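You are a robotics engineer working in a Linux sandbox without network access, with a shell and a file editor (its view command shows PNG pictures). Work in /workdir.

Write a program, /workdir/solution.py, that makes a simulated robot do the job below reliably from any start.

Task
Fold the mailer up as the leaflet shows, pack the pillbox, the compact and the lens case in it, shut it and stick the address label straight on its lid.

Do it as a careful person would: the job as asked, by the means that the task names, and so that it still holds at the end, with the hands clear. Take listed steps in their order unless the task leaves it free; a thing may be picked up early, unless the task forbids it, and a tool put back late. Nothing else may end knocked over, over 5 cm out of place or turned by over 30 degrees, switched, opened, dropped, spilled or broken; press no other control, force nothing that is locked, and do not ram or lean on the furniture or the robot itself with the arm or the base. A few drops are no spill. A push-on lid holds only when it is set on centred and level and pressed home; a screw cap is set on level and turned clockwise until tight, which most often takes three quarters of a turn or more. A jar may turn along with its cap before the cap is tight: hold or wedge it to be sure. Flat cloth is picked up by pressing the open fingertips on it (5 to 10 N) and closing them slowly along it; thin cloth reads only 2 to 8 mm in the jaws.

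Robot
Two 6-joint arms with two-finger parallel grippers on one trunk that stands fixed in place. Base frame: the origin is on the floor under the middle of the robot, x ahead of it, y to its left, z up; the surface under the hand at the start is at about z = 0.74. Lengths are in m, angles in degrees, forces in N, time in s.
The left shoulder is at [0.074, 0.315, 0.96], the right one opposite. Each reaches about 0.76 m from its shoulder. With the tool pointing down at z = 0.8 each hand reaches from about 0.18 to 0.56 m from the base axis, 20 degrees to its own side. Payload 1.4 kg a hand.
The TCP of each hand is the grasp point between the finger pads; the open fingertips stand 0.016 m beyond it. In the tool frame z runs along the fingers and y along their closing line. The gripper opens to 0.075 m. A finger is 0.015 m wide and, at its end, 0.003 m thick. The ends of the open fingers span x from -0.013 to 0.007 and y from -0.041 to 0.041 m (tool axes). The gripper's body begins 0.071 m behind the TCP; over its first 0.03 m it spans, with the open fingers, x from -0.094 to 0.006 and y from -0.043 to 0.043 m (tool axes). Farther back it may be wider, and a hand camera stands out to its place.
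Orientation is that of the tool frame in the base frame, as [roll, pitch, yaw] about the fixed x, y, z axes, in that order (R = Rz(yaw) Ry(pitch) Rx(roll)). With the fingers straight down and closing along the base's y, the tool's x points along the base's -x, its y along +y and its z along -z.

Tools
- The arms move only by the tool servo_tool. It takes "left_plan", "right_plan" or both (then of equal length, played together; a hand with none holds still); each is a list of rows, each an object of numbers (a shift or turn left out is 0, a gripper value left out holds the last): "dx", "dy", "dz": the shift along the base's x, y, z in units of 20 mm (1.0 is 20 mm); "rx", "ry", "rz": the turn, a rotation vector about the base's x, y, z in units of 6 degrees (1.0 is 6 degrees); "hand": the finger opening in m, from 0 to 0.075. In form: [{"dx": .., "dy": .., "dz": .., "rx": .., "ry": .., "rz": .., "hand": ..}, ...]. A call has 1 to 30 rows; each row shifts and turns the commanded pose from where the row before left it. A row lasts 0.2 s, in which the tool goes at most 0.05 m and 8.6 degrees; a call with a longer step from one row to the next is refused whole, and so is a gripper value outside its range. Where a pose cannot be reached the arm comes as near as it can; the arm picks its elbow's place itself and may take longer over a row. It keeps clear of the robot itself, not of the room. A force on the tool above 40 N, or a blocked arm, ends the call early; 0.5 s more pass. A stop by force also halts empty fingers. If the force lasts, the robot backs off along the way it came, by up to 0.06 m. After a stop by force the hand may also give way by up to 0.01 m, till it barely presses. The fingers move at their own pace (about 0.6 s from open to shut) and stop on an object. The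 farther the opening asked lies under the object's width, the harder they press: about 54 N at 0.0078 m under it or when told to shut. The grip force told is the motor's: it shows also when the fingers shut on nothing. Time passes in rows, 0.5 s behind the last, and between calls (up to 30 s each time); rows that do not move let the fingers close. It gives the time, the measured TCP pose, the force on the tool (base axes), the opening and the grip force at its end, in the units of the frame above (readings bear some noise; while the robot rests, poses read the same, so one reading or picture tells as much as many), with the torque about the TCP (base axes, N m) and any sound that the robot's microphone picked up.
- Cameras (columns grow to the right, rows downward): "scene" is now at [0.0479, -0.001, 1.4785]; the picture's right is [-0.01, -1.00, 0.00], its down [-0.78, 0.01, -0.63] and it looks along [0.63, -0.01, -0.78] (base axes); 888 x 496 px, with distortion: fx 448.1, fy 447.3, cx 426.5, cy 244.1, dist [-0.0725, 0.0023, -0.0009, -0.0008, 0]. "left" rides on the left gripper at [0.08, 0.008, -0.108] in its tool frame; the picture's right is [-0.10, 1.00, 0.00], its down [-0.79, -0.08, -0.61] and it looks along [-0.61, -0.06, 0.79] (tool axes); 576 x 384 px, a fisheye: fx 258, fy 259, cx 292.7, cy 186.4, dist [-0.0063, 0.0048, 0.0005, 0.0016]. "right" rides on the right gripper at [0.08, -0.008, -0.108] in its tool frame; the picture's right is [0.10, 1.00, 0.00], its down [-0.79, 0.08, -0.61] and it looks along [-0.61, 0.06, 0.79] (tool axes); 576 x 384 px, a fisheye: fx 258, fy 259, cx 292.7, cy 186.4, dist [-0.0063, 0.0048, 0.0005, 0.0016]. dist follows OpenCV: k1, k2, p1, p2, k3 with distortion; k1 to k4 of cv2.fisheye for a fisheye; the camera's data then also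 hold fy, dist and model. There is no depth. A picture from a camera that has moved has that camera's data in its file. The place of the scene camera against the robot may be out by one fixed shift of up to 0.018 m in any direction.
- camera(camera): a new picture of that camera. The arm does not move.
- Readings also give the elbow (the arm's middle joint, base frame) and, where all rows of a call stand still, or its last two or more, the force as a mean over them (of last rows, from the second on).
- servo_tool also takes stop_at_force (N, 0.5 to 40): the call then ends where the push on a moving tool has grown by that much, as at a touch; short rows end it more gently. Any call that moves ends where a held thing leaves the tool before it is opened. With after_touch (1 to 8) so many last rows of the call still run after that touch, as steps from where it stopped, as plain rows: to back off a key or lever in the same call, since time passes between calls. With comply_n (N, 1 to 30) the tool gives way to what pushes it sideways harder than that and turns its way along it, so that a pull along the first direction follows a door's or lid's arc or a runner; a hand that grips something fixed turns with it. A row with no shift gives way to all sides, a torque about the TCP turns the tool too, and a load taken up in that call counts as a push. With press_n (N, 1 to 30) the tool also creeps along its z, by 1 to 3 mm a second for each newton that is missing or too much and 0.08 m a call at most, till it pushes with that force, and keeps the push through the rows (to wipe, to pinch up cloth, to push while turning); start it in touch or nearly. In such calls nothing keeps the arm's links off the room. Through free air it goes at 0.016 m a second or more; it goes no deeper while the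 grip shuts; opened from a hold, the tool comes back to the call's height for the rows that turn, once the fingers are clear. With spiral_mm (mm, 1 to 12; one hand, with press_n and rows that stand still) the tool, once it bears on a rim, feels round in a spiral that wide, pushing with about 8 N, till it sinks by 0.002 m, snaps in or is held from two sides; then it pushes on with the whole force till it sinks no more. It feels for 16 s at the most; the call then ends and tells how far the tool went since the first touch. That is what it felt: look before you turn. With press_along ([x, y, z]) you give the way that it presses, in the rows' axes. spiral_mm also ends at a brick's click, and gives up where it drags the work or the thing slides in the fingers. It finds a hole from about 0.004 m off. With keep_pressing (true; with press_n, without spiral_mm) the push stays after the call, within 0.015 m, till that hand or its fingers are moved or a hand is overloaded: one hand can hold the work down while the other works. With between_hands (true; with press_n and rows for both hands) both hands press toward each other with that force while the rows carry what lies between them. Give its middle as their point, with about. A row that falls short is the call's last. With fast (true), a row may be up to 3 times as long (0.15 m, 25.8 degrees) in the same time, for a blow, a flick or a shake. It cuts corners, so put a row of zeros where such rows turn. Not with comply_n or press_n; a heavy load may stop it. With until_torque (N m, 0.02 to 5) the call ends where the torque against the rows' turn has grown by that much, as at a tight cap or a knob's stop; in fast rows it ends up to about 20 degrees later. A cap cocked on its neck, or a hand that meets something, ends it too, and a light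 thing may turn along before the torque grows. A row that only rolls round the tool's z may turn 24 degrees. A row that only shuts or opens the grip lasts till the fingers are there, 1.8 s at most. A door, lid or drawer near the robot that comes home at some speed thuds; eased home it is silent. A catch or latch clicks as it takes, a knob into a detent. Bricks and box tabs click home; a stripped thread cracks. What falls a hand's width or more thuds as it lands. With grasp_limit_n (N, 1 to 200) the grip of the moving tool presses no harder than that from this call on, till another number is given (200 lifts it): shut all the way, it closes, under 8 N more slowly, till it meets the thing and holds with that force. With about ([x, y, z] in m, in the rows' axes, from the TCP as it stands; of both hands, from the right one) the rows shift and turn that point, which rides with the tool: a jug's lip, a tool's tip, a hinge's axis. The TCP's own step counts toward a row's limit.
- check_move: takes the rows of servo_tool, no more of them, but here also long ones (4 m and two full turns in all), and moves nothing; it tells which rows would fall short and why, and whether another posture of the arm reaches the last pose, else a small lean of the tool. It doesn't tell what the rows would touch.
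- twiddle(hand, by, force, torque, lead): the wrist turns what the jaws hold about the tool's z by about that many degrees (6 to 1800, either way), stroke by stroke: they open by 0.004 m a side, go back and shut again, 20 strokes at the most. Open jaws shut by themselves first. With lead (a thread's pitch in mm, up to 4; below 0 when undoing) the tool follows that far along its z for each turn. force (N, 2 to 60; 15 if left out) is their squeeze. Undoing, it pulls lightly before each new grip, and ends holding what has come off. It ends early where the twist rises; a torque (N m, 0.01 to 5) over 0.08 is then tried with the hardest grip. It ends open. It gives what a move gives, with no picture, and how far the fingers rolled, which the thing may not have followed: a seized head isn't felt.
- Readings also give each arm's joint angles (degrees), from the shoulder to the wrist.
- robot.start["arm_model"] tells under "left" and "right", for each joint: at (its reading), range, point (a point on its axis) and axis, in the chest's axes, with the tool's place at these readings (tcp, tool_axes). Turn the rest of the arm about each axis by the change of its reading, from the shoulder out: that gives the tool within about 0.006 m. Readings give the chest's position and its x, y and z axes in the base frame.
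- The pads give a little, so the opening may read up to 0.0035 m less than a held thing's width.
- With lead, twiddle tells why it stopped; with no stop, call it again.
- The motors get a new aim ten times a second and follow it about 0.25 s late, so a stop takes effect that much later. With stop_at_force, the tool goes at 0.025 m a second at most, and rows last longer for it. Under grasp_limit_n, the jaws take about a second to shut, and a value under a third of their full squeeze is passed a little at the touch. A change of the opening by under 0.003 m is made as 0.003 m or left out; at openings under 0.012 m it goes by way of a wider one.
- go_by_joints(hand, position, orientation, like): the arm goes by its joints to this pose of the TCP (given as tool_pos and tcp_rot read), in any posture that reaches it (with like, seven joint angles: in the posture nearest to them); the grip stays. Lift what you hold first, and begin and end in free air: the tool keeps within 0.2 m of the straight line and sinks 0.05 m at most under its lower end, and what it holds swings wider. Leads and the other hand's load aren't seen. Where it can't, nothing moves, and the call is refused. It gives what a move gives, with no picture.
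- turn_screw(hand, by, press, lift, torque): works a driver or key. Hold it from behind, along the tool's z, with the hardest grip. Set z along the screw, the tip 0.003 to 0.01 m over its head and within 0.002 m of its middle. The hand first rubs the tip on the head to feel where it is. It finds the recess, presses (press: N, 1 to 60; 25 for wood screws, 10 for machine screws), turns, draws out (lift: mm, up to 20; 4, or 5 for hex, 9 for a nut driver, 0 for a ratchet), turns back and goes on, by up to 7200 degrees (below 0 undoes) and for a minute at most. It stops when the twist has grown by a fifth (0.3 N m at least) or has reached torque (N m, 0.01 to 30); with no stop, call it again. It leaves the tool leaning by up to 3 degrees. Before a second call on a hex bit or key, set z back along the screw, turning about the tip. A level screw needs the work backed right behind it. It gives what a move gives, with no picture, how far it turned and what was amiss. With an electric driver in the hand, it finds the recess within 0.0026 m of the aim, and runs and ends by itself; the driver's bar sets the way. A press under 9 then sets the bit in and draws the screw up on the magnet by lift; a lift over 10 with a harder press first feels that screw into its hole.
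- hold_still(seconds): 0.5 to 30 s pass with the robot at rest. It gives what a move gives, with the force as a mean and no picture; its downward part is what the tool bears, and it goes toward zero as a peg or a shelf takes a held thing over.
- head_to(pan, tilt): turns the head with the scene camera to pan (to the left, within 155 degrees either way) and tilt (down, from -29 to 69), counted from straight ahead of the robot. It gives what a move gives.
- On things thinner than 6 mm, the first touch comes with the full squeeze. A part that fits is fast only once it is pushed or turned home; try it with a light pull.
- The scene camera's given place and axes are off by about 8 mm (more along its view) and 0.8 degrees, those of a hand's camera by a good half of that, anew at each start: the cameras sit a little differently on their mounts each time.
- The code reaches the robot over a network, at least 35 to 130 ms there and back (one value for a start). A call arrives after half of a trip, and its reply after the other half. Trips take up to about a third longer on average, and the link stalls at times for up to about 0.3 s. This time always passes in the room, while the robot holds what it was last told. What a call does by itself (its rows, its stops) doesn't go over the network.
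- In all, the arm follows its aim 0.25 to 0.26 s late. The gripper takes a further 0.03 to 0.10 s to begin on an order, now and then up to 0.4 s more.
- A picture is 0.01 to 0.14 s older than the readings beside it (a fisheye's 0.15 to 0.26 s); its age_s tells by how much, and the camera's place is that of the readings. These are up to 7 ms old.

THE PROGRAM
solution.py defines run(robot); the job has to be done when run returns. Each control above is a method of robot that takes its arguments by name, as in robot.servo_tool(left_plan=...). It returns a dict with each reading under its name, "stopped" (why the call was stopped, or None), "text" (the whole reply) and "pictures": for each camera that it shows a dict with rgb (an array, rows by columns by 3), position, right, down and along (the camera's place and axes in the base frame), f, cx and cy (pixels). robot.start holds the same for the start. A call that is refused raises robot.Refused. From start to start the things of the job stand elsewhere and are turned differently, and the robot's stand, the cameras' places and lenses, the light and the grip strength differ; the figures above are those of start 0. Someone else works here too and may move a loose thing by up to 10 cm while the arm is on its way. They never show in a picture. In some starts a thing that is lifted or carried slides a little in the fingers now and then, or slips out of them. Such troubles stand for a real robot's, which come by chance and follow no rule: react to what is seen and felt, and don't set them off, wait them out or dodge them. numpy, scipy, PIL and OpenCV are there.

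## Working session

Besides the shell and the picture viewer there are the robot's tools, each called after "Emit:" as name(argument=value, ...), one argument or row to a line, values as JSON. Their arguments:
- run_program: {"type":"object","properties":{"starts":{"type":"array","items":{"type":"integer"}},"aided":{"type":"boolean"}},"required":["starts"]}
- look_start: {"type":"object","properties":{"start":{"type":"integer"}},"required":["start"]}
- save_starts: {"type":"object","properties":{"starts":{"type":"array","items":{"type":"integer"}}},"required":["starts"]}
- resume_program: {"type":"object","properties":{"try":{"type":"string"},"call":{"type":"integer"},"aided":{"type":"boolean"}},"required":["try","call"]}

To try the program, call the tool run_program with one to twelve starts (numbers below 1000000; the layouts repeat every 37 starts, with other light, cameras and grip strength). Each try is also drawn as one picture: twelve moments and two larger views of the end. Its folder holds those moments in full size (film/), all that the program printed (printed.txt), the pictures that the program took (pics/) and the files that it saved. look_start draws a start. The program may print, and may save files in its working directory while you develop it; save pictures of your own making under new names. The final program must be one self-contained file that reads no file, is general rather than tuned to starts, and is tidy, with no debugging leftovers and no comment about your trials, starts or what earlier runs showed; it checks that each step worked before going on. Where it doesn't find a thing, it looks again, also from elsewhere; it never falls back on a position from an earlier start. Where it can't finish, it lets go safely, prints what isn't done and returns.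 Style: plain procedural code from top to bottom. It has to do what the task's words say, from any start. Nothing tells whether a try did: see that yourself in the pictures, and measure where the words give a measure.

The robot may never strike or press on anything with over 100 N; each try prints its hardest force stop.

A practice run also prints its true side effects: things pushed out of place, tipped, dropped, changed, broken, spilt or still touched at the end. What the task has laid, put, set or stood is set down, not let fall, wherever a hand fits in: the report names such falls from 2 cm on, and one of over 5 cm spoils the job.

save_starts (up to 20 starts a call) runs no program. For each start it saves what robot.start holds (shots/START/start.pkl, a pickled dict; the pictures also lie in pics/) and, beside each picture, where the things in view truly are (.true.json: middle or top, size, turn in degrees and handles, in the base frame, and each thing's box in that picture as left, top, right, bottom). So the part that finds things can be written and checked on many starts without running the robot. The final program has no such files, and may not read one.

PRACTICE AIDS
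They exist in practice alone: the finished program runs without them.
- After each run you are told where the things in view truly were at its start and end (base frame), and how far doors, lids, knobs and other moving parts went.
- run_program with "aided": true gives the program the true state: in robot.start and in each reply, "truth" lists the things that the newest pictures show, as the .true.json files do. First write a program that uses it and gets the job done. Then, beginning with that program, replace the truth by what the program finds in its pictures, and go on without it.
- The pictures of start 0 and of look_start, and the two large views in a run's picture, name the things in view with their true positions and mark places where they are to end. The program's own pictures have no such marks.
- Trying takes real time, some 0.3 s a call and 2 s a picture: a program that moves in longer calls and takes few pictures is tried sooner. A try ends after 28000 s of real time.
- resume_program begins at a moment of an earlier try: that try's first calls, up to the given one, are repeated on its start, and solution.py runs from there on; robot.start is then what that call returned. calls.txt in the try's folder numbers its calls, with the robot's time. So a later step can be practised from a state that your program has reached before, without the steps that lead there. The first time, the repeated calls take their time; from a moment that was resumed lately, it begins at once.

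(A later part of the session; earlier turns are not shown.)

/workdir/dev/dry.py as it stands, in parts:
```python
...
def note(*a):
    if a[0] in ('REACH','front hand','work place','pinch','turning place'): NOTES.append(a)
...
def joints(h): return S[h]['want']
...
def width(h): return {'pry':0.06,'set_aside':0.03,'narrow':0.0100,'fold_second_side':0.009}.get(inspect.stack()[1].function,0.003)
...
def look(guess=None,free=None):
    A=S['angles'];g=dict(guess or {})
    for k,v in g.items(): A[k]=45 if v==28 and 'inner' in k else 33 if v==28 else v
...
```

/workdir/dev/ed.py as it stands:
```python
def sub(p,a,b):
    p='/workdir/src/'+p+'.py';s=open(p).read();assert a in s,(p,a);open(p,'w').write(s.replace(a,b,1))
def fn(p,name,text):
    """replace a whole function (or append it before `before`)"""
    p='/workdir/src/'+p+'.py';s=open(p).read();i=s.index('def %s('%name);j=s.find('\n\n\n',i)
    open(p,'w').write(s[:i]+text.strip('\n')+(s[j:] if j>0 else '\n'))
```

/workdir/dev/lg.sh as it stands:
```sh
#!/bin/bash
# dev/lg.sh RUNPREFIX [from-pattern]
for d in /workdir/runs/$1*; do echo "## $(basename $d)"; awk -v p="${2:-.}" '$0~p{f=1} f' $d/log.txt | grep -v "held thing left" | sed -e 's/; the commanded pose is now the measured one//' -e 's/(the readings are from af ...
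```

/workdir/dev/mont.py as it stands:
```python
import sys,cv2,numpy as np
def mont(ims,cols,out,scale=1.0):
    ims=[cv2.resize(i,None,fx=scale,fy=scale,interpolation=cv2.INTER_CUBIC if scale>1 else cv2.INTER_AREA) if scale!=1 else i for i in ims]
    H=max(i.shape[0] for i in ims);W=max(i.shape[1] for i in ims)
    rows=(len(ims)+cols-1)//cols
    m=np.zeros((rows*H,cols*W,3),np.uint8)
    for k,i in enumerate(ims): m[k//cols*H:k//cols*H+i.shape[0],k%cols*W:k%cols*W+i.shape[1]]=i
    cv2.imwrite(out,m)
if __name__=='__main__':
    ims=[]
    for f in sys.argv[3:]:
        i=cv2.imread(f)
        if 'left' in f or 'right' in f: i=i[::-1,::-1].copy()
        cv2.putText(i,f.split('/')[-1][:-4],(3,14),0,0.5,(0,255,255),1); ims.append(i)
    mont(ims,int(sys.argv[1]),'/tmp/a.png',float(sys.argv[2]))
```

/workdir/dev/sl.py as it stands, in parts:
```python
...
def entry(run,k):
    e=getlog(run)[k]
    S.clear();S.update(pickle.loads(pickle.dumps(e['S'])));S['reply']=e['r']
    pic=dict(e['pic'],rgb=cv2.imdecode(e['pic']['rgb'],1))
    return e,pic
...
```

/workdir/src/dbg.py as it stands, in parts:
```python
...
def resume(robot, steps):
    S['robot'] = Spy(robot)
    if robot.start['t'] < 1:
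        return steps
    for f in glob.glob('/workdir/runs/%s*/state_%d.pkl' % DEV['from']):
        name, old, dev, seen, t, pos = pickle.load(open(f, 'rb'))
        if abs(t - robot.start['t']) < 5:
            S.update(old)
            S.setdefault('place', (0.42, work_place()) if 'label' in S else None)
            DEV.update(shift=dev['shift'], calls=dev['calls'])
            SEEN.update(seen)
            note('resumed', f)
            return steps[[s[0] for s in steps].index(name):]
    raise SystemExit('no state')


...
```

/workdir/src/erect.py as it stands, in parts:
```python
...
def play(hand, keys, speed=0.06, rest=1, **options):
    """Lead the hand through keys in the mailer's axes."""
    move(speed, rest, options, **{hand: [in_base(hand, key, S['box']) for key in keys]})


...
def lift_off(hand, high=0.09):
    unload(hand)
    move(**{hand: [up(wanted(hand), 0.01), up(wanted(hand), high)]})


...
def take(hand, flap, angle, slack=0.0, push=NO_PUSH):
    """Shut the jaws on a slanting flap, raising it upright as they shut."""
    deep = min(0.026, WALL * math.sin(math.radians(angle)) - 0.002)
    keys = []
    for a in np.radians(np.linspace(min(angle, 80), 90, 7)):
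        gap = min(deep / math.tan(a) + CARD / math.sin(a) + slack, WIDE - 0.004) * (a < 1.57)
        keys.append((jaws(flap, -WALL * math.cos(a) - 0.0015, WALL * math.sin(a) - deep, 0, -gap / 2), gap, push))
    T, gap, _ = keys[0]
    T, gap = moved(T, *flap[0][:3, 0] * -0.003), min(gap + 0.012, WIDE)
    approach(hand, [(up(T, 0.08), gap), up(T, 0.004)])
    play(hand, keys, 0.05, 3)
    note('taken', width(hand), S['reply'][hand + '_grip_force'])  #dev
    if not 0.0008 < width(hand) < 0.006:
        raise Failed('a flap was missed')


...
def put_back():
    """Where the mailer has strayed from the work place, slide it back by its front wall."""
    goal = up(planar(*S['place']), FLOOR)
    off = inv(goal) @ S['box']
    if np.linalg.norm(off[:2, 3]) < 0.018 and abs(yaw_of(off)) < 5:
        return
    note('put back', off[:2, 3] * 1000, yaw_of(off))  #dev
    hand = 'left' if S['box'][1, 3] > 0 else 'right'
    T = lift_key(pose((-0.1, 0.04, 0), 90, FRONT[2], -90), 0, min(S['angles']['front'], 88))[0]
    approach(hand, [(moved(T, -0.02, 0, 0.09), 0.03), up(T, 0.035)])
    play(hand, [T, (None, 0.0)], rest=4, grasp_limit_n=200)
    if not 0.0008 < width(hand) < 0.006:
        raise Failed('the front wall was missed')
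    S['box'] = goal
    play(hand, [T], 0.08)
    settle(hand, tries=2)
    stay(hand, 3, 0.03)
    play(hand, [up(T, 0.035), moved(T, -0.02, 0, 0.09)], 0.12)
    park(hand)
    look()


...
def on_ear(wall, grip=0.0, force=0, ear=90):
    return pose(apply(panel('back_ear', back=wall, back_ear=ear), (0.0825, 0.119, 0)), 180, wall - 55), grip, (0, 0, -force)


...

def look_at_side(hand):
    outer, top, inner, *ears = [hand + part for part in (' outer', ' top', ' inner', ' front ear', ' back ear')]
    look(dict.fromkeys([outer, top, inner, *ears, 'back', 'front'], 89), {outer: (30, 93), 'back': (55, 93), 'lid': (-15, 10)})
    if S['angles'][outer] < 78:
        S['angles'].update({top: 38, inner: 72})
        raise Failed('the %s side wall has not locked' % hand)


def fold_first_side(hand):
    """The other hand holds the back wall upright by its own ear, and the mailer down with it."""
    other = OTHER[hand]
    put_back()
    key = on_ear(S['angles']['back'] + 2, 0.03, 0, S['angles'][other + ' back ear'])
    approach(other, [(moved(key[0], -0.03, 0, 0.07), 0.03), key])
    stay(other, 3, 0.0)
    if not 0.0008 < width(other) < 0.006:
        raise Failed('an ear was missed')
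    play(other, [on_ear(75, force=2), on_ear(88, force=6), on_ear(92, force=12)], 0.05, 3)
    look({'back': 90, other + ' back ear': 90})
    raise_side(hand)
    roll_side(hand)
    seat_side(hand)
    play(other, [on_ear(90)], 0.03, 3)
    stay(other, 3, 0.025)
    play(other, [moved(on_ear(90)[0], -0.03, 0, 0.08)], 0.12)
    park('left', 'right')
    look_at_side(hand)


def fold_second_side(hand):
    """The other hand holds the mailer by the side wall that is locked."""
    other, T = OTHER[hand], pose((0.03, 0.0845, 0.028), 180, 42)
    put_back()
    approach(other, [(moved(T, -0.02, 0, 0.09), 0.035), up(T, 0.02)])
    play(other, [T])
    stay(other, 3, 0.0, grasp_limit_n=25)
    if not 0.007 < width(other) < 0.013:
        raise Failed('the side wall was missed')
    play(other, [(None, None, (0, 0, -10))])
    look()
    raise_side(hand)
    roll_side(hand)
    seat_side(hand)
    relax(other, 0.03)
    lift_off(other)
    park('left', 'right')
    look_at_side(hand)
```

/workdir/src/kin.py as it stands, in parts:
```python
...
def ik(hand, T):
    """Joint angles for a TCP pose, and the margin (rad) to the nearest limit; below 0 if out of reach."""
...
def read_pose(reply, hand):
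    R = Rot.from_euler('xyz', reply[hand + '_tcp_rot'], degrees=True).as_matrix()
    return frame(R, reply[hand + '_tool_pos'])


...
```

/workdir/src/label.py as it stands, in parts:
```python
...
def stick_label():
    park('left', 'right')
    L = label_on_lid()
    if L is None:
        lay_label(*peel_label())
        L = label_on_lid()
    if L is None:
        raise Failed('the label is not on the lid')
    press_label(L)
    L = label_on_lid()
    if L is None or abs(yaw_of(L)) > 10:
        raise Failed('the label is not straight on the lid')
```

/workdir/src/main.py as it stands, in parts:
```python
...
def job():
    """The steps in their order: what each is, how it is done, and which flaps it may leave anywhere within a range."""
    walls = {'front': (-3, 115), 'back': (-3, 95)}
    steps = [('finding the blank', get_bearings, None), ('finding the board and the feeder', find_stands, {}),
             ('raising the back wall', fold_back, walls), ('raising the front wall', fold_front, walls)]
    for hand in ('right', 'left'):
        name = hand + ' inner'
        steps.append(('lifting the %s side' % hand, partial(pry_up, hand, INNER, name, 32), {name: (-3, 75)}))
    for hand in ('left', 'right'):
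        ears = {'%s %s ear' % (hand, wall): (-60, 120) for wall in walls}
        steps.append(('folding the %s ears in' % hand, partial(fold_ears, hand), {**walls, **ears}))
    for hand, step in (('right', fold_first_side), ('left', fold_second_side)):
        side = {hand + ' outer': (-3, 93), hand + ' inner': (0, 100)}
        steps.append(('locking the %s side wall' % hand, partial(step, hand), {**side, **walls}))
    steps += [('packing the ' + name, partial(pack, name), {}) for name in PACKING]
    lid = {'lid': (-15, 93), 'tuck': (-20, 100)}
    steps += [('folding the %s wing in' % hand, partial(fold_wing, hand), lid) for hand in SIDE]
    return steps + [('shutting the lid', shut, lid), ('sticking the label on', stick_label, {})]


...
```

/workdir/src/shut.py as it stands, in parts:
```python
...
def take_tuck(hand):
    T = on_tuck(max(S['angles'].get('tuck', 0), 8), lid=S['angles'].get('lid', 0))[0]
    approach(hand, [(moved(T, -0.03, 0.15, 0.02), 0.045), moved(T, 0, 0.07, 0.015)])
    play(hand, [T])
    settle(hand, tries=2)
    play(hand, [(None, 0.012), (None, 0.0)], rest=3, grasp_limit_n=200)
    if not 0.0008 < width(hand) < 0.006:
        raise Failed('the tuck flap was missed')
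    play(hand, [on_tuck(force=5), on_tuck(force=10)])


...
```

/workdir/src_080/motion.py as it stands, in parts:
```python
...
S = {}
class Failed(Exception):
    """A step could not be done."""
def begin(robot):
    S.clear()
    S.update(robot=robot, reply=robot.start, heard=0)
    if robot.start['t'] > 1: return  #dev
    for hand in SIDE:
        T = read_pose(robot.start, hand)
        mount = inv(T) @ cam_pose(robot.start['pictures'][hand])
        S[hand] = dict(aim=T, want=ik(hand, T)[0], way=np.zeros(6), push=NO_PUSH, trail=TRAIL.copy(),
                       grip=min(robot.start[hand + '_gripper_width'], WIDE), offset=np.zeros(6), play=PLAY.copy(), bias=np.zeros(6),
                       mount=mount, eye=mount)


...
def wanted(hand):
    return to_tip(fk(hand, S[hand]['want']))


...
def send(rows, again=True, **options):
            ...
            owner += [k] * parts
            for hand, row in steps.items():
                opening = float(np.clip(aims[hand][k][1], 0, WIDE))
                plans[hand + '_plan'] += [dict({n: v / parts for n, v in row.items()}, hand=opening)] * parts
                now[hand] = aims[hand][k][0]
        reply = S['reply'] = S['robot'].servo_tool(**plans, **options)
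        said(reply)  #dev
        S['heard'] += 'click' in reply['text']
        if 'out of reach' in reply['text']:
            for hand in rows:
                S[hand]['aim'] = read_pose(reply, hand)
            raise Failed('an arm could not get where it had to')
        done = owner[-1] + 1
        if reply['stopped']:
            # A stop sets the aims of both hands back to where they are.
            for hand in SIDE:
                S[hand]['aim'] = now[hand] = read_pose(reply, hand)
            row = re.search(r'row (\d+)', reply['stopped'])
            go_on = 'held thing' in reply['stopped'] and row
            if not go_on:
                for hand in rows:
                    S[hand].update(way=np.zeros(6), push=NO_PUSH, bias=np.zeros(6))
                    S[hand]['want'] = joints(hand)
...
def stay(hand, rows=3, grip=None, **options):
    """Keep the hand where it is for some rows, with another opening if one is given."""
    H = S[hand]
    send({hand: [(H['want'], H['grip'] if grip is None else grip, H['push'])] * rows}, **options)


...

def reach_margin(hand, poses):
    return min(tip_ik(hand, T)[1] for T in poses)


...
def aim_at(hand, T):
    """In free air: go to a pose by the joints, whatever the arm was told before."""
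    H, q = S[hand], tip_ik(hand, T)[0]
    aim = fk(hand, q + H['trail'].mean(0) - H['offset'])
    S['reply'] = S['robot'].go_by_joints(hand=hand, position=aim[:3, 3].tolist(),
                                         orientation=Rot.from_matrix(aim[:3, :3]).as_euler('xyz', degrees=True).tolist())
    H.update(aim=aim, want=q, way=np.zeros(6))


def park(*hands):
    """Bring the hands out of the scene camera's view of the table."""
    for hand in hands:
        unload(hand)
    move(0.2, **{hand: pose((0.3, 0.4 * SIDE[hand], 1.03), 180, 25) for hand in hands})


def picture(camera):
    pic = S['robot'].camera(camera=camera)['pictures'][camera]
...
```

```bash
cd /workdir && cat dev/clear.py dev/dry.py dev/sl.py; bash dev/lg.sh 083_start54 'left wing' 170 | head -90
```

```text
# clearances along a dry run
import sys;sys.argv=sys.argv[:1]+['-']+sys.argv[1:]
exec(open('/workdir/dev/reach.py').read())
g=open('/workdir/dev/geo.py').read()
from scipy.spatial import ConvexHull
exec(g[g.index('def boxv'):g.index('def draw')])
def check(step,panels,every=2,lim=6,angles={}):
    for k,(name,hands,moving,B,A) in enumerate(ROWS):
        if name!=step or k%every: continue
        P={h:arm_parts(h,to_tip(fk(h,hands[h][0])),hands[h][1])[0] for h in SIDE}
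        C={n:v for n,v in card_parts(B,{**A,**angles}).items() if any(n.endswith(p) for p in panels)}
        for h in moving:
            a=nearest(P[h],C);b=nearest(P[h],P[OTHER[h]])
            if a[0][0]<lim or b[0][0]<3*lim: print(k,h,mirror(h,inv(B)@to_tip(fk(h,hands[h][0])))[:3,3]*1000,a,b)
def arms(step,every=3):
    best=(999,)
    for k,(name,hands,moving,B,A) in enumerate(ROWS):
        if name!=step or k%every: continue
        if np.linalg.norm(fk('left',hands['left'][0])[:3,3]-fk('right',hands['right'][0])[:3,3])>0.35: continue
        P={h:arm_parts(h,to_tip(fk(h,hands[h][0])),hands[h][1])[0] for h in SIDE}
        b=nearest(P['left'],P['right'])[0]
        if b[0]<best[0]: best=(*b,moving,mirror(moving[0],inv(B)@to_tip(fk(moving[0],hands[moving[0]][0])))[:3,3]*1000)
    return best
# dev only: dry run on the layouts with an ideal robot
exec(open('/workdir/dev/sl.py').read())
import inspect
ROWS=[];STEP=[''];NOTES=[]
def note(*a):
    if a[0] in ('REACH','front hand','work place','pinch','turning place'): NOTES.append(a)
def peek(*a): pass
def tell(*a): pass
DEV={}
def set_reply():
    r=dict(S['reply'])
    for h in SIDE:
        T=fk(h,S[h]['want']);r[h+'_tool_pos']=T[:3,3];r[h+'_tcp_rot']=Rot.from_matrix(T[:3,:3]).as_euler('xyz',degrees=True)
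    S['reply']=r
def send(rows,again=True,**o):
    n=len(next(iter(rows.values())))
    for k in range(n):
        for h,p in rows.items(): S[h]['want'],S[h]['grip'],S[h]['push']=p[k]
        ROWS.append((STEP[0],{h:(S[h]['want'],S[h]['grip']) for h in SIDE},tuple(rows),S['box'].copy(),dict(S['angles'])))
    set_reply();return True
def joints(h): return S[h]['want']
def settle(*a,**k): pass
def wait(s): pass
def width(h): return {'pry':0.06,'set_aside':0.03,'narrow':0.0100,'fold_second_side':0.009}.get(inspect.stack()[1].function,0.003)
def holding(s): return True
def passable(*a): return True
def miss(*a): return ''
def picture(c): return None
def has_moved(): return False
def look(guess=None,free=None):
    A=S['angles'];g=dict(guess or {})
    for k,v in g.items(): A[k]=45 if v==28 and 'inner' in k else 33 if v==28 else v
def true(i,n):
    L=LAY[i]
    if n=='board':
        a,b=(np.array(L[k]['centre']) for k in ('pillbox','lens case'))
        if 'lost property board' in L: return frame(rz(np.radians(L['pillbox']['yaw'])),L['lost property board']['centre'])
        return frame(rz(np.radians(L['pillbox']['yaw'])),(a+b)/2)
    if n=='label': t=L['address label'];return frame(rz(np.radians((t['yaw']+180)%180-90)),t['centre'])
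    if n not in L:
        T=true(i,'pillbox');T[:2,3]=(T[:2,3]+true(i,'lens case')[:2,3])/2;return T
    t=L[n];return up(frame(rz(np.radians(t['yaw'])),t['centre']),0.009)
WORLD={}
def spot(hand,*names):
    for n in names: S[n]=WORLD[n]
def locate(pic,C,name,mid,reach,*a): return WORLD[name],2.0*(reach!=0.015)
LAID=[0]
def label_on_lid():
    LAID[0]+=1
    return None if LAID[0]==1 else planar(0.002,LABEL_Y)
def find(pic,C,name,*a): return WORLD[name],2.0
_let_go=let_go;_pick=pick_up;HELD=[None]
def pick_up(name,*a): HELD[0]=name;return _pick(name,*a)
def let_go(size):
    T=wanted('left')@S['load'];WORLD[HELD[0]]=up(planar(*T[:2,3],yaw_of(T)),T[2,3]+STANDS[HELD[0]][0]);_let_go(size)
def dry(i):
    start(i);ROWS.clear();NOTES.clear();LAID[0]=0
    t=LAY[i]['mailer'];S.update(box=up(planar(*t['centre'][:2],(t['yaw']+180)%180-90),FLOOR),angles={},scene=None)
    for n in ('board','label',*PACKING): WORLD[n]=true(i,n)
    out=[]
    def bear():
        park('left','right');v=[len(survey(h,S['box'])) for h in SIDE];out.append(v)
    for name,step,_ in job():
        STEP[0]=name
        try: (bear if name=='finding the blank' else step)()
        except Failed as e: out.append('%s: %s'%(name,e));break
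    return out
def margins():
    M={}
    for name,hands,moving,B,A in ROWS:
        for h in moving:
            q=hands[h][0];m=min(np.min(q-Q_LOW),np.min(Q_HIGH-q),q[2]-0.24-0.2)
            M[name]=min(M.get(name,9),m)
    return M
if __name__=='__main__':
    for i in map(int,sys.argv[1:]) if sys.argv[1:] else range(37):
        out=dry(i);print(i,'yaw %.0f'%((LAY[i]['mailer']['yaw']+180)%180-90),out,[n[1:] for n in NOTES],{k[:14]:round(float(v),2) for k,v in margins().items() if v<0.03},len(ROWS)//5,'s')
# dev only: load the src modules
import sys,pickle,json,glob,time
sys.path.append('/workdir/dev')
from mont import mont
ORDER=['kin','cam','model','tips','motion','flat','card','things','look','erect','pack','shut','label','main']
import os
for _f in ORDER:
    if os.path.exists(f'/workdir/src/{_f}.py'): exec(compile(open(f'/workdir/src/{_f}.py').read(),f'/workdir/src/{_f}.py','exec'))
np.set_printoptions(precision=1,suppress=True,linewidth=200)
LAY=pickle.load(open('/workdir/dev/lay.pkl','rb'))
def note(*a): pass
class R: pass
def start(i):
    r=R();r.start=pickle.load(open('/workdir/shots/%d/start.pkl'%i,'rb'));begin(r);return r.start['pictures']['scene']
_LOGS={}
def getlog(run):
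    if run not in _LOGS: _LOGS[run]=pickle.load(open(glob.glob('/workdir/runs/%s*'%run)[0]+'/log.pkl','rb'))
    return _LOGS[run]
def entry(run,k):
    e=getlog(run)[k]
    S.clear();S.update(pickle.loads(pickle.dumps(e['S'])));S['reply']=e['r']
    pic=dict(e['pic'],rgb=cv2.imdecode(e['pic']['rgb'],1))
    return e,pic
def truth_of(e,name):
    for t in e['truth'] or []:
        if t['name']==name:
            T=frame(rz(math.radians(t['yaw']+90*(name in('mailer','address label')))),t['centre']);T[:3,3]+=e['shift'];return T
def draw_edges(pic,C,B,angles,scale=3,crop=(330,170,620,400)):
    im=cv2.resize(pic['rgb'],None,fx=scale,fy=scale,interpolation=cv2.INTER_CUBIC)
    P=card_edges(angles,apply(inv(B),C[:3,3]))[0]
    for u in project(pic,C,apply(B,P)): cv2.circle(im,tuple(np.round((u+0.5)*scale-0.5).astype(int)),1,(255,0,0),-1)
    x0,y0,x1,y1=[c*scale for c in crop];return im[y0:y1,x0:x1]
## 083_start54
559/957 ===== folding the left wing in 22:02:32
570/972   pic 105 scene  | lid=5 box 429 -5 -3 tilt 0
570/972 look 105 q 0.35/0.35 err [ 0.3 -0.4] 1
576/982 wing 0 [-5.4 -1.  -1.8]
577/983 wing 25 [ 4.  -1.8  4.9]
578/985 wing 55 [ 1.7 -1.2  2.9]
579/986 wing 90 [ 3.3 -2.9  3.5]
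580/988 wing 120 [3.5 4.3 3.9]
581/989 wing 142 [ 0.4  7.4 -3.8]
582/990 wing 165 [ 3.2 17.8 -4.2]
584/992   pic 106 scene wing | lw=130 tuck=6 box 436 -9 -5 tilt 1
591/1005   pic 107 scene  | lw=74
591/1005 look 107 q 0.46/0.46 err [-0.2 -0.6] 0 lw=73(74) lid=3() tuck=0()
591/1005 TROUBLE a wing does not stay in
592/1005   pic 108 scene trouble |
603/1020 look 109 q 0.46/0.46 err [-0.2 -0.6] 0 lid=3() tuck=1()
603/1020 put back [15.9 -8.8] -4.699999999999999
616/1044   pic 110 scene  | box 419 -1 -1 tilt 0
616/1044 look 110 q 0.43/0.43 err [-0.8 -0.7] 1
625/1060   pic 111 scene  | box 423 -2 0 tilt 0
625/1060 look 111 q 0.39/0.39 err [ 0.7 -0.6] -0
629/1068 wing 0 [-5.4  1.5 -1.5]
630/1069 wing 25 [-8.2 -6.1  4.2]
631/1070 wing 55 [-1.1 -8.   6. ]
632/1072 wing 90 [ 8.9 -4.6  8.8]
633/1074 wing 120 [10.4  5.3  7.4]
634/1075 wing 142 [ 3.2  8.8 -4.5]
635/1076 wing 165 [ 3.5 19.4 -5.1]
637/1078   pic 112 scene wing | lw=130 box 428 -6 -2 tilt 2
644/1091   pic 113 scene  | lw=78 box 428 -7 -2 tilt 0
644/1091 look 113 q 0.44/0.44 err [-0.7 -0.2] -0 lw=78(78) lid=2() tuck=3()
645/1094 ===== folding the right wing in 22:06:09
656/1110 look 114 q 0.30/0.30 err [ 0.4 -0.5] -1
662/1120 wing 0 [-4.   1.7 -1.8]
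663/1121 wing 25 [ 2.9 -0.1  4.7]
664/1123 wing 55 [ 0.6 -0.8  2.6]
665/1125 wing 90 [ 2.1 -3.1  3.3]
666/1126 wing 120 [4.4 2.9 4.1]
667/1127 wing 142 [-1.9  7.5 -9.4]
668/1128 wing 165 [-1.5 18.2 -9.3]
670/1131   pic 115 scene wing | rw=126 box 435 -3 0 tilt 1
677/1143   pic 116 scene  | rw=71 box 433 -1 -2 tilt 0
677/1143 look 116 q 0.42/0.42 err [-0.4 -0.1] 0 rw=69(71) lid=3() tuck=-1()
677/1143 TROUBLE a wing does not stay in
678/1143   pic 117 scene trouble |
689/1158 look 118 q 0.43/0.43 err [-0.4 -0.1] 0 lid=3() tuck=-1()
700/1176   pic 119 scene  | tuck=3 box 435 -3 -2 tilt 0
700/1176 look 119 q 0.31/0.31 err [-1.3  0.3] 0
706/1187 wing 0 [-7.9 -2.6  0.1]
707/1188 wing 25 [-9.1 -6.5  6.4]
708/1189 wing 55 [-1.5 -9.7  7.3]
709/1191 wing 90 [ 9.1 -3.8  9.1]
710/1192 wing 120 [10.8  6.1  7.4]
711/1194 wing 142 [ 2.5  6.8 -6. ]
712/1195 wing 165 [ 2.4 17.  -6.9]
714/1197   pic 120 scene wing | rw=129 box 441 2 0 tilt 1
721/1210   pic 121 scene  | rw=76
721/1210 look 121 q 0.46/0.46 err [-0.8 -0.5] -0 rw=75(76) lid=3() tuck=-1()
721/1210 TROUBLE a wing does not stay in
722/1210   pic 122 scene trouble |
733/1225 look 123 q 0.47/0.47 err [-0.8 -0.5] -0 lid=3() tuck=-0()
733/1225 put back [20.3  4.2] -0.3999999999999994
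744/1248   pic 124 scene  | box 419 -1 0 tilt 0
744/1248 look 124 q 0.42/0.42 err [ 0.5 -0.5] 0
753/1263   pic 125 scene  | box 425 -3 0 tilt 0
753/1263 look 125 q 0.32/0.32 err [ 0.1 -0.4] -1
756/1270 wing 0 [-4.  -1.3  2.8]
757/1271 wing 25 [-8.4 -6.9  5.6]
758/1273 wing 55 [-2.8 -7.9  6.9]
759/1275 wing 90 [ 9.1 -4.9  8.1]
760/1276 wing 120 [10.7  5.5  6.4]
761/1277 wing 142 [ 3.2  8.3 -4.9]
762/1278 wing 165 [ 2.7 18.1 -4.7]
764/1281   pic 126 scene wing | rw=130 box 432 1 2 tilt 1
771/1294   pic 127 scene  | rw=79 box 431 3 1 tilt 0
771/1294 look 127 q 0.44/0.44 err [-0.9 -1.2] -0 rw=79(79) lid=2() tuck=3()
772/1298 ===== shutting the lid 22:11:32
783/1314   pic 128 scene  | box 435 3 1 tilt 0
783/1314 look 128 q 0.34/0.34 err [-0.4 -0.7] -1
789/1324   pic 129 scene twisted | tuck=76
798/1340   pic 130 left handed | tuck=73
808/1352   pic 131 left swung | tuck=54 lid=84 rw=89 lw=89 box 465 6 7 tilt 0
812/1358   pic 132 left in | lid=81 box 472 9 8 tilt 0
818/1368   pic 133 scene  | box 493 19 10 tilt 0
818/1368 look 133 q 0.44/0.19 err [-2. -1.] -0 lid=38()
818/1368 TROUBLE the lid does not stay shut
819/1368   pic 134 scene trouble |
830/1381 look 135 q 0.45/0.45 err [-2.1 -1. ] -0 lid=38() tuck=87(53)
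830/1381 put back [70.9 19.7] 9.9
```

```bash
cd /workdir && cat dev/pics.py; python3 dev/pics.py 083_start54 3 1.0 106:300,130,640,400 129:300,130,640,400 130 131 132 133:300,130,640,400
```

```text
# python3 dev/pics.py RUN cols scale idx...
import sys,pickle,cv2,glob
sys.path.append('/workdir/dev')
from mont import mont
d=glob.glob('/workdir/runs/%s*'%sys.argv[1])[0]
L=pickle.load(open(d+'/log.pkl','rb'))
ims=[]
for a in sys.argv[4:]:
    a,*crop=a.split(':')
    e=L[int(a)];i=cv2.imdecode(e['pic']['rgb'],1)[...,::-1].copy()
    if e['cam']!='scene': i=i[::-1,::-1].copy()
    if crop:
        x0,y0,x1,y1=map(int,crop[0].split(','));i=i[y0:y1,x0:x1].copy()
    cv2.putText(i,'%s %s %s'%(a,e['cam'],e['tag']),(3,14),0,0.5,(0,255,255),1);ims.append(i)
mont(ims,int(sys.argv[2]),'/tmp/a.png',float(sys.argv[3]))
```

View /tmp/a.png

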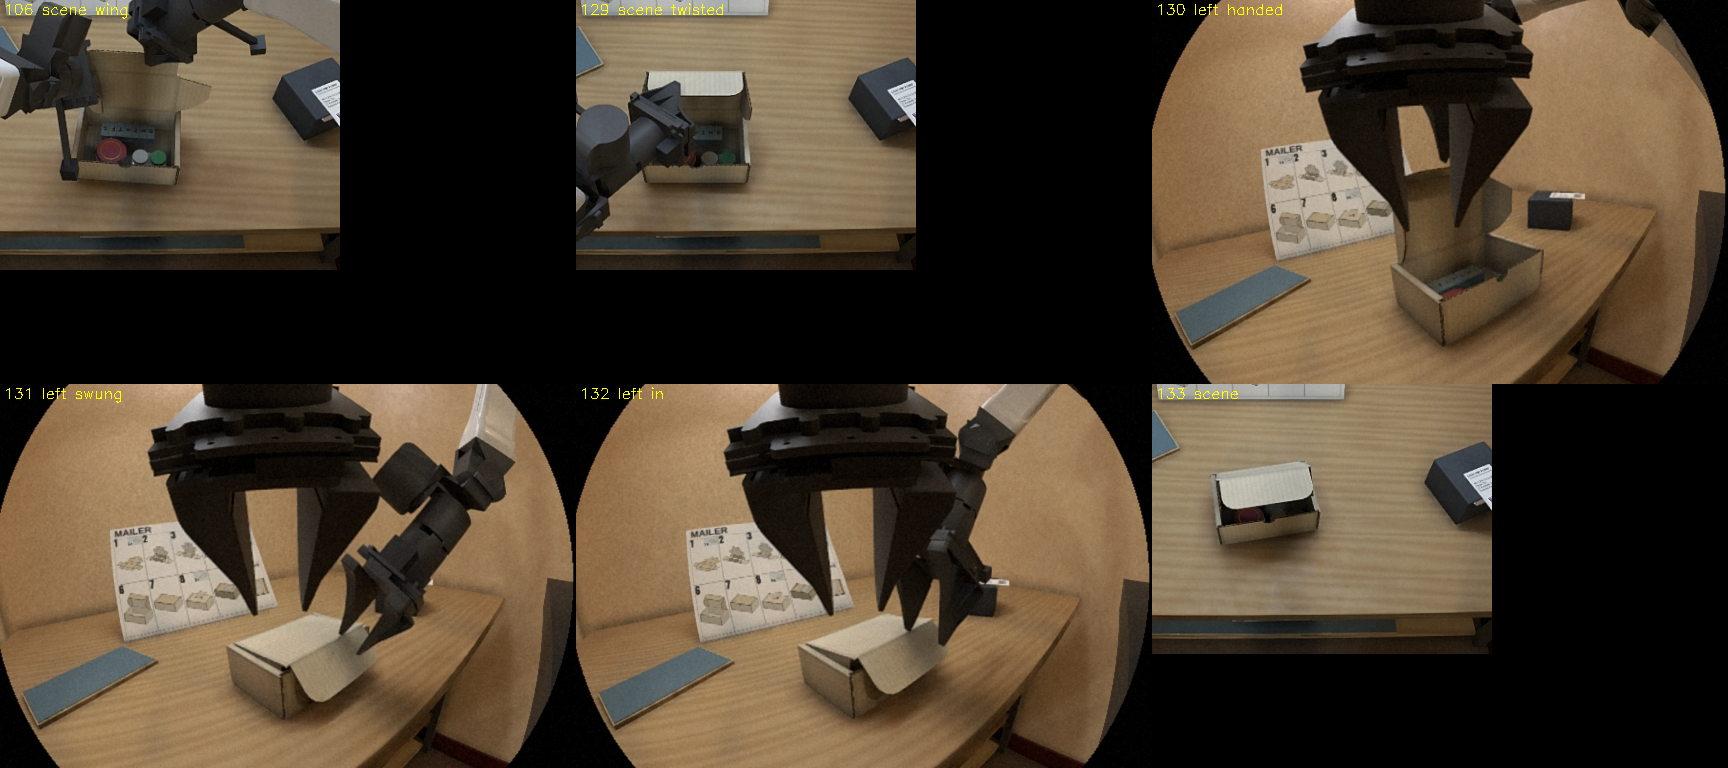

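```bash
cd /workdir && ls runs/083_start69 | head -30; grep -n -B6 -A4 "out of reach" runs/083_start69/log.txt | cut -c1-260; sed -n 496,499p runs/083_start69/calls.txt | cut -c1-300; grep -rh "out of reach" runs/*/log.txt runs/*/printed.txt | cut -c1-260 | sort | uniq | head -30
```

```text
calls.txt
film
film.png
log.pkl
log.txt
pics
printed.txt
solution.py
state_1.pkl
state_143.pkl
state_164.pkl
state_203.pkl
state_240.pkl
state_288.pkl
state_338.pkl
state_51.pkl
state_55.pkl
146-484/841 SAID heard: click, click
147-485/841   pic 91 right  | box 426 -46 -1 tilt 0
148-485/841 >> 91 press 14 right at [ 39.5 -84.5  14.6] off [-1.5  0.3  3.6] rot [-1.3  0.2  0.7] Fz 24.2 g 0.0104 2.4 [90.4, 90.8, 89.6]
149-489/846 >> 92 press 23 right at [ 36.4 -81.5  10.5] off [-4.6  3.  -0.5] rot [0.3 0.7 0.6] Fz 29.6 g 0.0226 1.7 [90.4, 89.8, 89.6]
150-491/850 >> 93 press 26 right at [ 36.3 -81.9  10.1] off [-4.7  2.6 -0.9] rot [0.3 0.8 0.6] Fz 33.2 g 0.0226 1.7 [90.4, 89.8, 89.6]
151-495/856 >> 94 left right at [ 19.1 -81.4 105.3] off [-1.9  3.1  1.3] rot [0.7 0.1 0.5] Fz -5.8 g 0.0452 0.1 [89.6, 89.8, 89.6]
152:497/859 SAID left hand out of reach, approached as far as the arm can: row 1 (row 1: the arm can't take that pose from this posture; short by 0.0 m and 3.0 degrees)
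153-497/859 TROUBLE an arm could not get where it had to
154-498/859   pic 95 scene trouble | box 432 -47 -4 tilt 0
155-509/876 look 96 q 0.52/0.52 err [-1.6  1.2] 2 ro=88(90) ri=99(90) front=86() back=90()
156-509/876 put back [18.9  3.1] -2.249999999999999
--
180-575/987 >> 110 press 14 right at [ 34.  -85.4   9.5] off [-7.  -0.6 -1.5] rot [-1.8  1.8  1.5] Fz 29.7 g 0.0101 7.7 [90.4, 91.2, 89.2]
181-577/990 >> 111 press 20 right at [ 33.4 -86.7   8.6] off [-7.6 -1.2 -2.4] rot [-3.   1.6  2. ] Fz 34.9 g 0.0107 10.4 [90.4, 92.9, 87.5]
182-578/992 SAID stopped in row 7 (right hand): the force on the tool passed its limit at 40 N (the readings are from after the stop); the commanded pose is now the measured one
183-580/993 >> 112 press 24 right at [ 38.5 -85.   16.5] off [ 0.2 -0.1  0.3] rot [-0.1 -0.1 -0.1] Fz 4.5 g 0.0099 6.1 [89.9, 92.9, 87.5]
184-583/998 SAID stopped in row 3 (right hand): the held thing left the tool; the commanded pose is now the measured one
185-585/1000 narrow 0.0096 0.009 49.6
186:586/1002 SAID right hand out of reach, approached as far as the arm can: row 1 (row 1: the arm can't take that pose from this posture; short by 0.0 m and 4.0 degrees)
187-586/1002 TROUBLE an arm could not get where it had to
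188-587/1002   pic 113 scene trouble |
189-598/1020   pic 114 scene end |
190-598/1020 END 22:07:05
496 857.5 s servo_tool
497 858.9 s servo_tool
498 859.0 s camera
499 860.3 s servo_tool
1036 FAILED right hand out of reach, approached as far as the arm can: r
1036 SAID right hand out of reach, approached as far as the arm can: row 12 (row 12: the arm would meet the other arm; short by 0.006 m and 0.0 degrees)
1062 FAILED right hand out of reach, approached as far as the arm can: r
1062 SAID right hand out of reach, approached as far as the arm can: row 3 (row 3: the arm would meet the other arm; short by 0.015 m and 4.0 degrees)
133 FAILED right hand out of reach, approached as far as the arm can: r
133 SAID right hand out of reach, approached as far as the arm can: row 4 (row 4: the arm would meet the other arm; short by 0.012 m and 2.0 degrees)
146 FAILED right hand out of reach, approached as far as the arm can: r
146 SAID right hand out of reach, approached as far as the arm can: row 26 (row 26: the arm would meet the robot's body; short by 0.011 m and 0.0 degrees)
165 FAILED right hand out of reach, approached as far as the arm can: r
165 SAID right hand out of reach, approached as far as the arm can: row 5 (row 5: the arm would meet the robot's body; short by 0.006 m and 0.0 degrees)
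497/859 SAID left hand out of reach, approached as far as the arm can: row 1 (row 1: the arm can't take that pose from this posture; short by 0.0 m and 3.0 degrees)
586/1002 SAID right hand out of reach, approached as far as the arm can: row 1 (row 1: the arm can't take that pose from this posture; short by 0.0 m and 4.0 degrees)
669 FAILED right hand out of reach, approached as far as the arm can: r
669 SAID right hand out of reach, approached as far as the arm can: row 1 (row 1: the arm would meet the other arm; short by 0.01 m and 2.0 degrees)
719/1291 SAID left hand out of reach, approached as far as the arm can: row 10 (row 10: the arm would meet the other arm; short by 0.004 m and 0.0 degrees)
723/1294 SAID right hand out of reach, approached as far as the arm can: row 1 (row 1: the arm would meet the other arm; short by 0.011 m and 2.0 degrees)
```

```bash
cd /workdir && cat > /tmp/q1.py <<'E'
exec(open('/workdir/dev/sl.py').read())
for k,h in ((94,'left'),(95,'left'),(112,'right'),(113,'right')):
    e,pic=entry('083_start69',k)
    print(k,h,'want',np.degrees(S[h]['want']),'joints',np.degrees(joints(h)-S[h]['want']),'aim',np.degrees(ik(h,S[h]['aim'])[0]-S[h]['want']),S[h]['way'],S[h]['push'],S['reply'][h+'_joint angles'])
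E
python3 /tmp/q1.py
```

```text
94 left want [-38.4  36.7 109.5   2.5 -20.8 -30.3] joints [-0.  -0.3  0.9 -0.2 -0.5  0. ] aim [-2.8  0.9  2.9  3.7  0.9  1.4] [-1. -1.  1. -1. -1.  1.] [  0.   0. -12.   0.   0.   0.] [40.8, 35.6, 0.0, 110.2, 1.1, 112.0, 29.5]
95 left want [-37.5  37.7 106.1   6.4 -19.4 -30.2] joints [-0.1 -0.3 -0.6  0.3 -0.7 -0.1] aim [-2.  -0.4 -1.1 -0.6 -1.1  0.6] [ 1.  1. -1.  1.  1.  1.] [0. 0. 0. 0. 0. 0.] [39.5, 37.2, 0.0, 105.1, 5.8, 110.5, 29.6]
112 right want [ 29.7  34.  129.  -29.1  19.1  15.1] joints [ 0.  -0.   0.  -0.1  0.1  0. ] aim [-1.3  0.4  0.1  2.2 -1.1 -2.1] [0. 0. 0. 0. 0. 0.] [0. 0. 0. 0. 0. 0.] [28.4, 34.4, 0.0, 129.2, -27.0, 108.0, 13.1]
113 right want [ 29.3  33.1 128.5 -27.7  18.9  17.3] joints [ 0.1  0.5 -0.1  1.  -1.1 -1.8] aim [-1.4  0.9 -0.   3.3 -2.3 -3.8] [-1. -1. -1.  1. -1.  1.] [0. 0. 0. 0. 0. 0.] [27.9, 34.0, 0.0, 128.5, -24.5, 106.6, 13.5]
```

```bash
cd /workdir && cp -r src src_083 && python3 - <<'E'
exec(open('/workdir/dev/ed.py').read())
sub('motion',"""        if 'out of reach' in reply['text']:
            for hand in rows:
                S[hand]['aim'] = read_pose(reply, hand)
            raise Failed('an arm could not get where it had to')
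""","""        if 'out of reach' in reply['text']:
            S['astray'] = set(rows)
            if 'would meet' in reply['text'] or any(float(m) > 0.002 for m in re.findall(r'short by ([\\d.]+) m', reply['text'])):
                for hand in rows:
                    S[hand]['aim'] = read_pose(reply, hand)
                raise Failed('an arm could not get where it had to')
""")
sub('motion',"S.update(robot=robot, reply=robot.start, heard=0)","S.update(robot=robot, reply=robot.start, heard=0, astray=set())")
sub('motion',"S['astray'] = set(rows)","S['astray'] |= set(rows)")
sub('motion',"""    H.update(aim=aim, want=q, way=np.zeros(6))
""","""    H.update(aim=aim, want=q, way=np.zeros(6))
    S['astray'].discard(hand)
""")
sub('motion',"""180, 25) for hand in hands})
""","""180, 25) for hand in hands})
    for hand in S['astray'] & set(hands):
        aim_at(hand, wanted(hand))
""")
sub('motion',"""def reach_margin(""",'''def clamp(hand, what):
    """Shut the jaws hard, and see that they hold a layer of card."""
    for _ in range(5):
        if S['reply'][hand + '_grip_force'] < 25:
            stay(hand, 3, 0.0, grasp_limit_n=200)
    note('clamped', what, width(hand), S['reply'][hand + '_grip_force'])  #dev
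    if not 0.0008 < width(hand) < 0.006:
        raise Failed(what + ' was missed')


def reach_margin(''')
sub('erect',"""    note('taken', width(hand), S['reply'][hand + '_grip_force'])  #dev
    if not 0.0008 < width(hand) < 0.006:
        raise Failed('a flap was missed')
""","""    clamp(hand, 'a flap')
""")
sub('erect',"""    play(hand, [T, (None, 0.0)], rest=4, grasp_limit_n=200)
    if not 0.0008 < width(hand) < 0.006:
        raise Failed('the front wall was missed')
""","""    play(hand, [T])
    clamp(hand, 'the front wall')
""")
sub('erect',"""    stay(other, 3, 0.0)
    if not 0.0008 < width(other) < 0.006:
        raise Failed('an ear was missed')
    play(other, [on_ear(75, force=2), on_ear(88, force=6), on_ear(92, force=12)], 0.05, 3)
""","""    clamp(other, 'an ear')
    play(other, [on_ear(75, force=2), on_ear(87, force=6), on_ear(90.5, force=12)], 0.05, 3)
""")
fn('erect','look_at_side','''
def lock_side(hand, fold):
    """Fold a side wall in, unless it is locked already, and see that it stands by itself."""
    outer, top, inner, *ears = [hand + part for part in (' outer', ' top', ' inner', ' front ear', ' back ear')]
    if S['angles'].get(outer, 0) < 80:
        fold(hand)
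        park('left', 'right')
    upright = dict.fromkeys([outer, top, inner, *ears, 'back', 'front'], 90)
    look(upright, {outer: (30, 93), 'back': (55, 93), 'lid': (-15, 10)})
    if S['angles'][outer] < 78:
        S['angles'].update({top: 38, inner: 72})
        raise Failed('the %s side wall has not locked' % hand)
    S['angles'].update(upright, lid=0)
''')
sub('erect',"""0.12)
    park('left', 'right')
    look_at_side(hand)
""","""0.12)
""")
sub('erect',"""    lift_off(other)
    park('left', 'right')
    look_at_side(hand)
""","""    lift_off(other)
""")
sub('main',"partial(step, hand), {**side","partial(lock_side, hand, step), {**side")
sub('dbg',"            S.update(old)\n","            S.update(old)\n            S['angles'].update({'back': 90, 'lid': 0} if name.startswith(('folding the left wing', 'folding the right wing')) else {})\n")
E
grep -n "packed" runs/083*/log.txt runs/080*/log.txt | cut -c1-140; python3 /tmp/s5.py
```

```text
runs/083_start38/log.txt:140:468/814 packed pillbox 2.18 [33.1 -3.3] 90.15 out -20.6
runs/083_start38/log.txt:152:498/855 packed compact 2.23 [-4.4 29.8] 2.6499999999999995 out -15.2
runs/083_start38/log.txt:162:526/896 packed lens case 1.34 [-10.2 -40.5] 90.05 out -1.5
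runs/083_start54/log.txt:148:493/863 packed pillbox 2.27 [27.9  3.5] 88.10000000000001 out -20.1
runs/083_start54/log.txt:159:526/909 packed compact 2.88 [ 5.6 25.4] 3.2 out -19.6
runs/083_start54/log.txt:169:558/954 packed lens case 1.23 [-12.9 -40.7] -91.05000000000003 out -1.3
48 ['-0.07', '0.23', '0.37', '0.46', '0.47']
52 ['-0.14', '0.20', '0.36', '0.46', '0.47']
56 ['-0.24', '0.16', '0.33', '0.45', '0.47']
60 ['-0.30', '0.11', '0.29', '0.42', '0.47']
edge 0 ['0.64', '0.58', '0.51', '0.62', '0.55', '0.48', '0.57', '0.51', '0.44']
edge 10 ['0.74', '0.74', '0.75', '0.65', '0.66', '0.66', '0.57', '0.57', '0.57']
edge 20 ['0.56', '0.65', '0.74', '0.54', '0.62', '0.67', '0.51', '0.58', '0.58']
edge 30 ['0.37', '0.46', '0.54', '0.36', '0.44', '0.52', '0.34', '0.43', '0.51']
0 0.050 [(154.3, 'f-3', 'f+3')] [(66.0, 'rail', 'left wing')] [(39.5, 'f-0', 'lid')]
45 0.050 [(144.2, 'f-3', 'f+3')] [(67.6, 'rail', 'tuck')] [(38.7, 'f-0', 'lid')]
90 0.055 [(118.8, 'f-3', 'f+3')] [(44.7, 'rail', 'tuck')] [(38.5, 'f-0', 'lid')]
130 0.033 [(93.9, 'f+3', 'f-2')] [(23.3, 'rail', 'tuck')] [(27.4, 'f-3', 'tuck')]
168 0.011 [(79.5, 'f-3', 'f+2')] [(11.5, 'rail', 'tuck')] [(5.6, 'f-4', 'tuck')]
0 [(138.7, 'rail', 'f+0')] [(16.1, 'f-0', 'left wing')]
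27 [(116.4, 'f-0', 'f+0')] [(5.2, 'f-0', 'left wing')]
52 [(103.5, 'f-0', 'f-0')] [(3.2, 'f-0', 'left wing')]
69 [(96.9, 'f-0', 'f-0')] [(3.0, 'f-0', 'left wing')]
0 [(142.0, 'f-1', 'f+0')] [(23.6, 'f-1', 'left wing')]
27 [(115.9, 'f-0', 'f+0')] [(8.4, 'f-0', 'left wing')]
52 [(101.0, 'f-0', 'f+0')] [(2.4, 'f-0', 'left wing')]
69 [(96.1, 'f-0', 'f-0')] [(2.3, 'f-0', 'left wing')]
```

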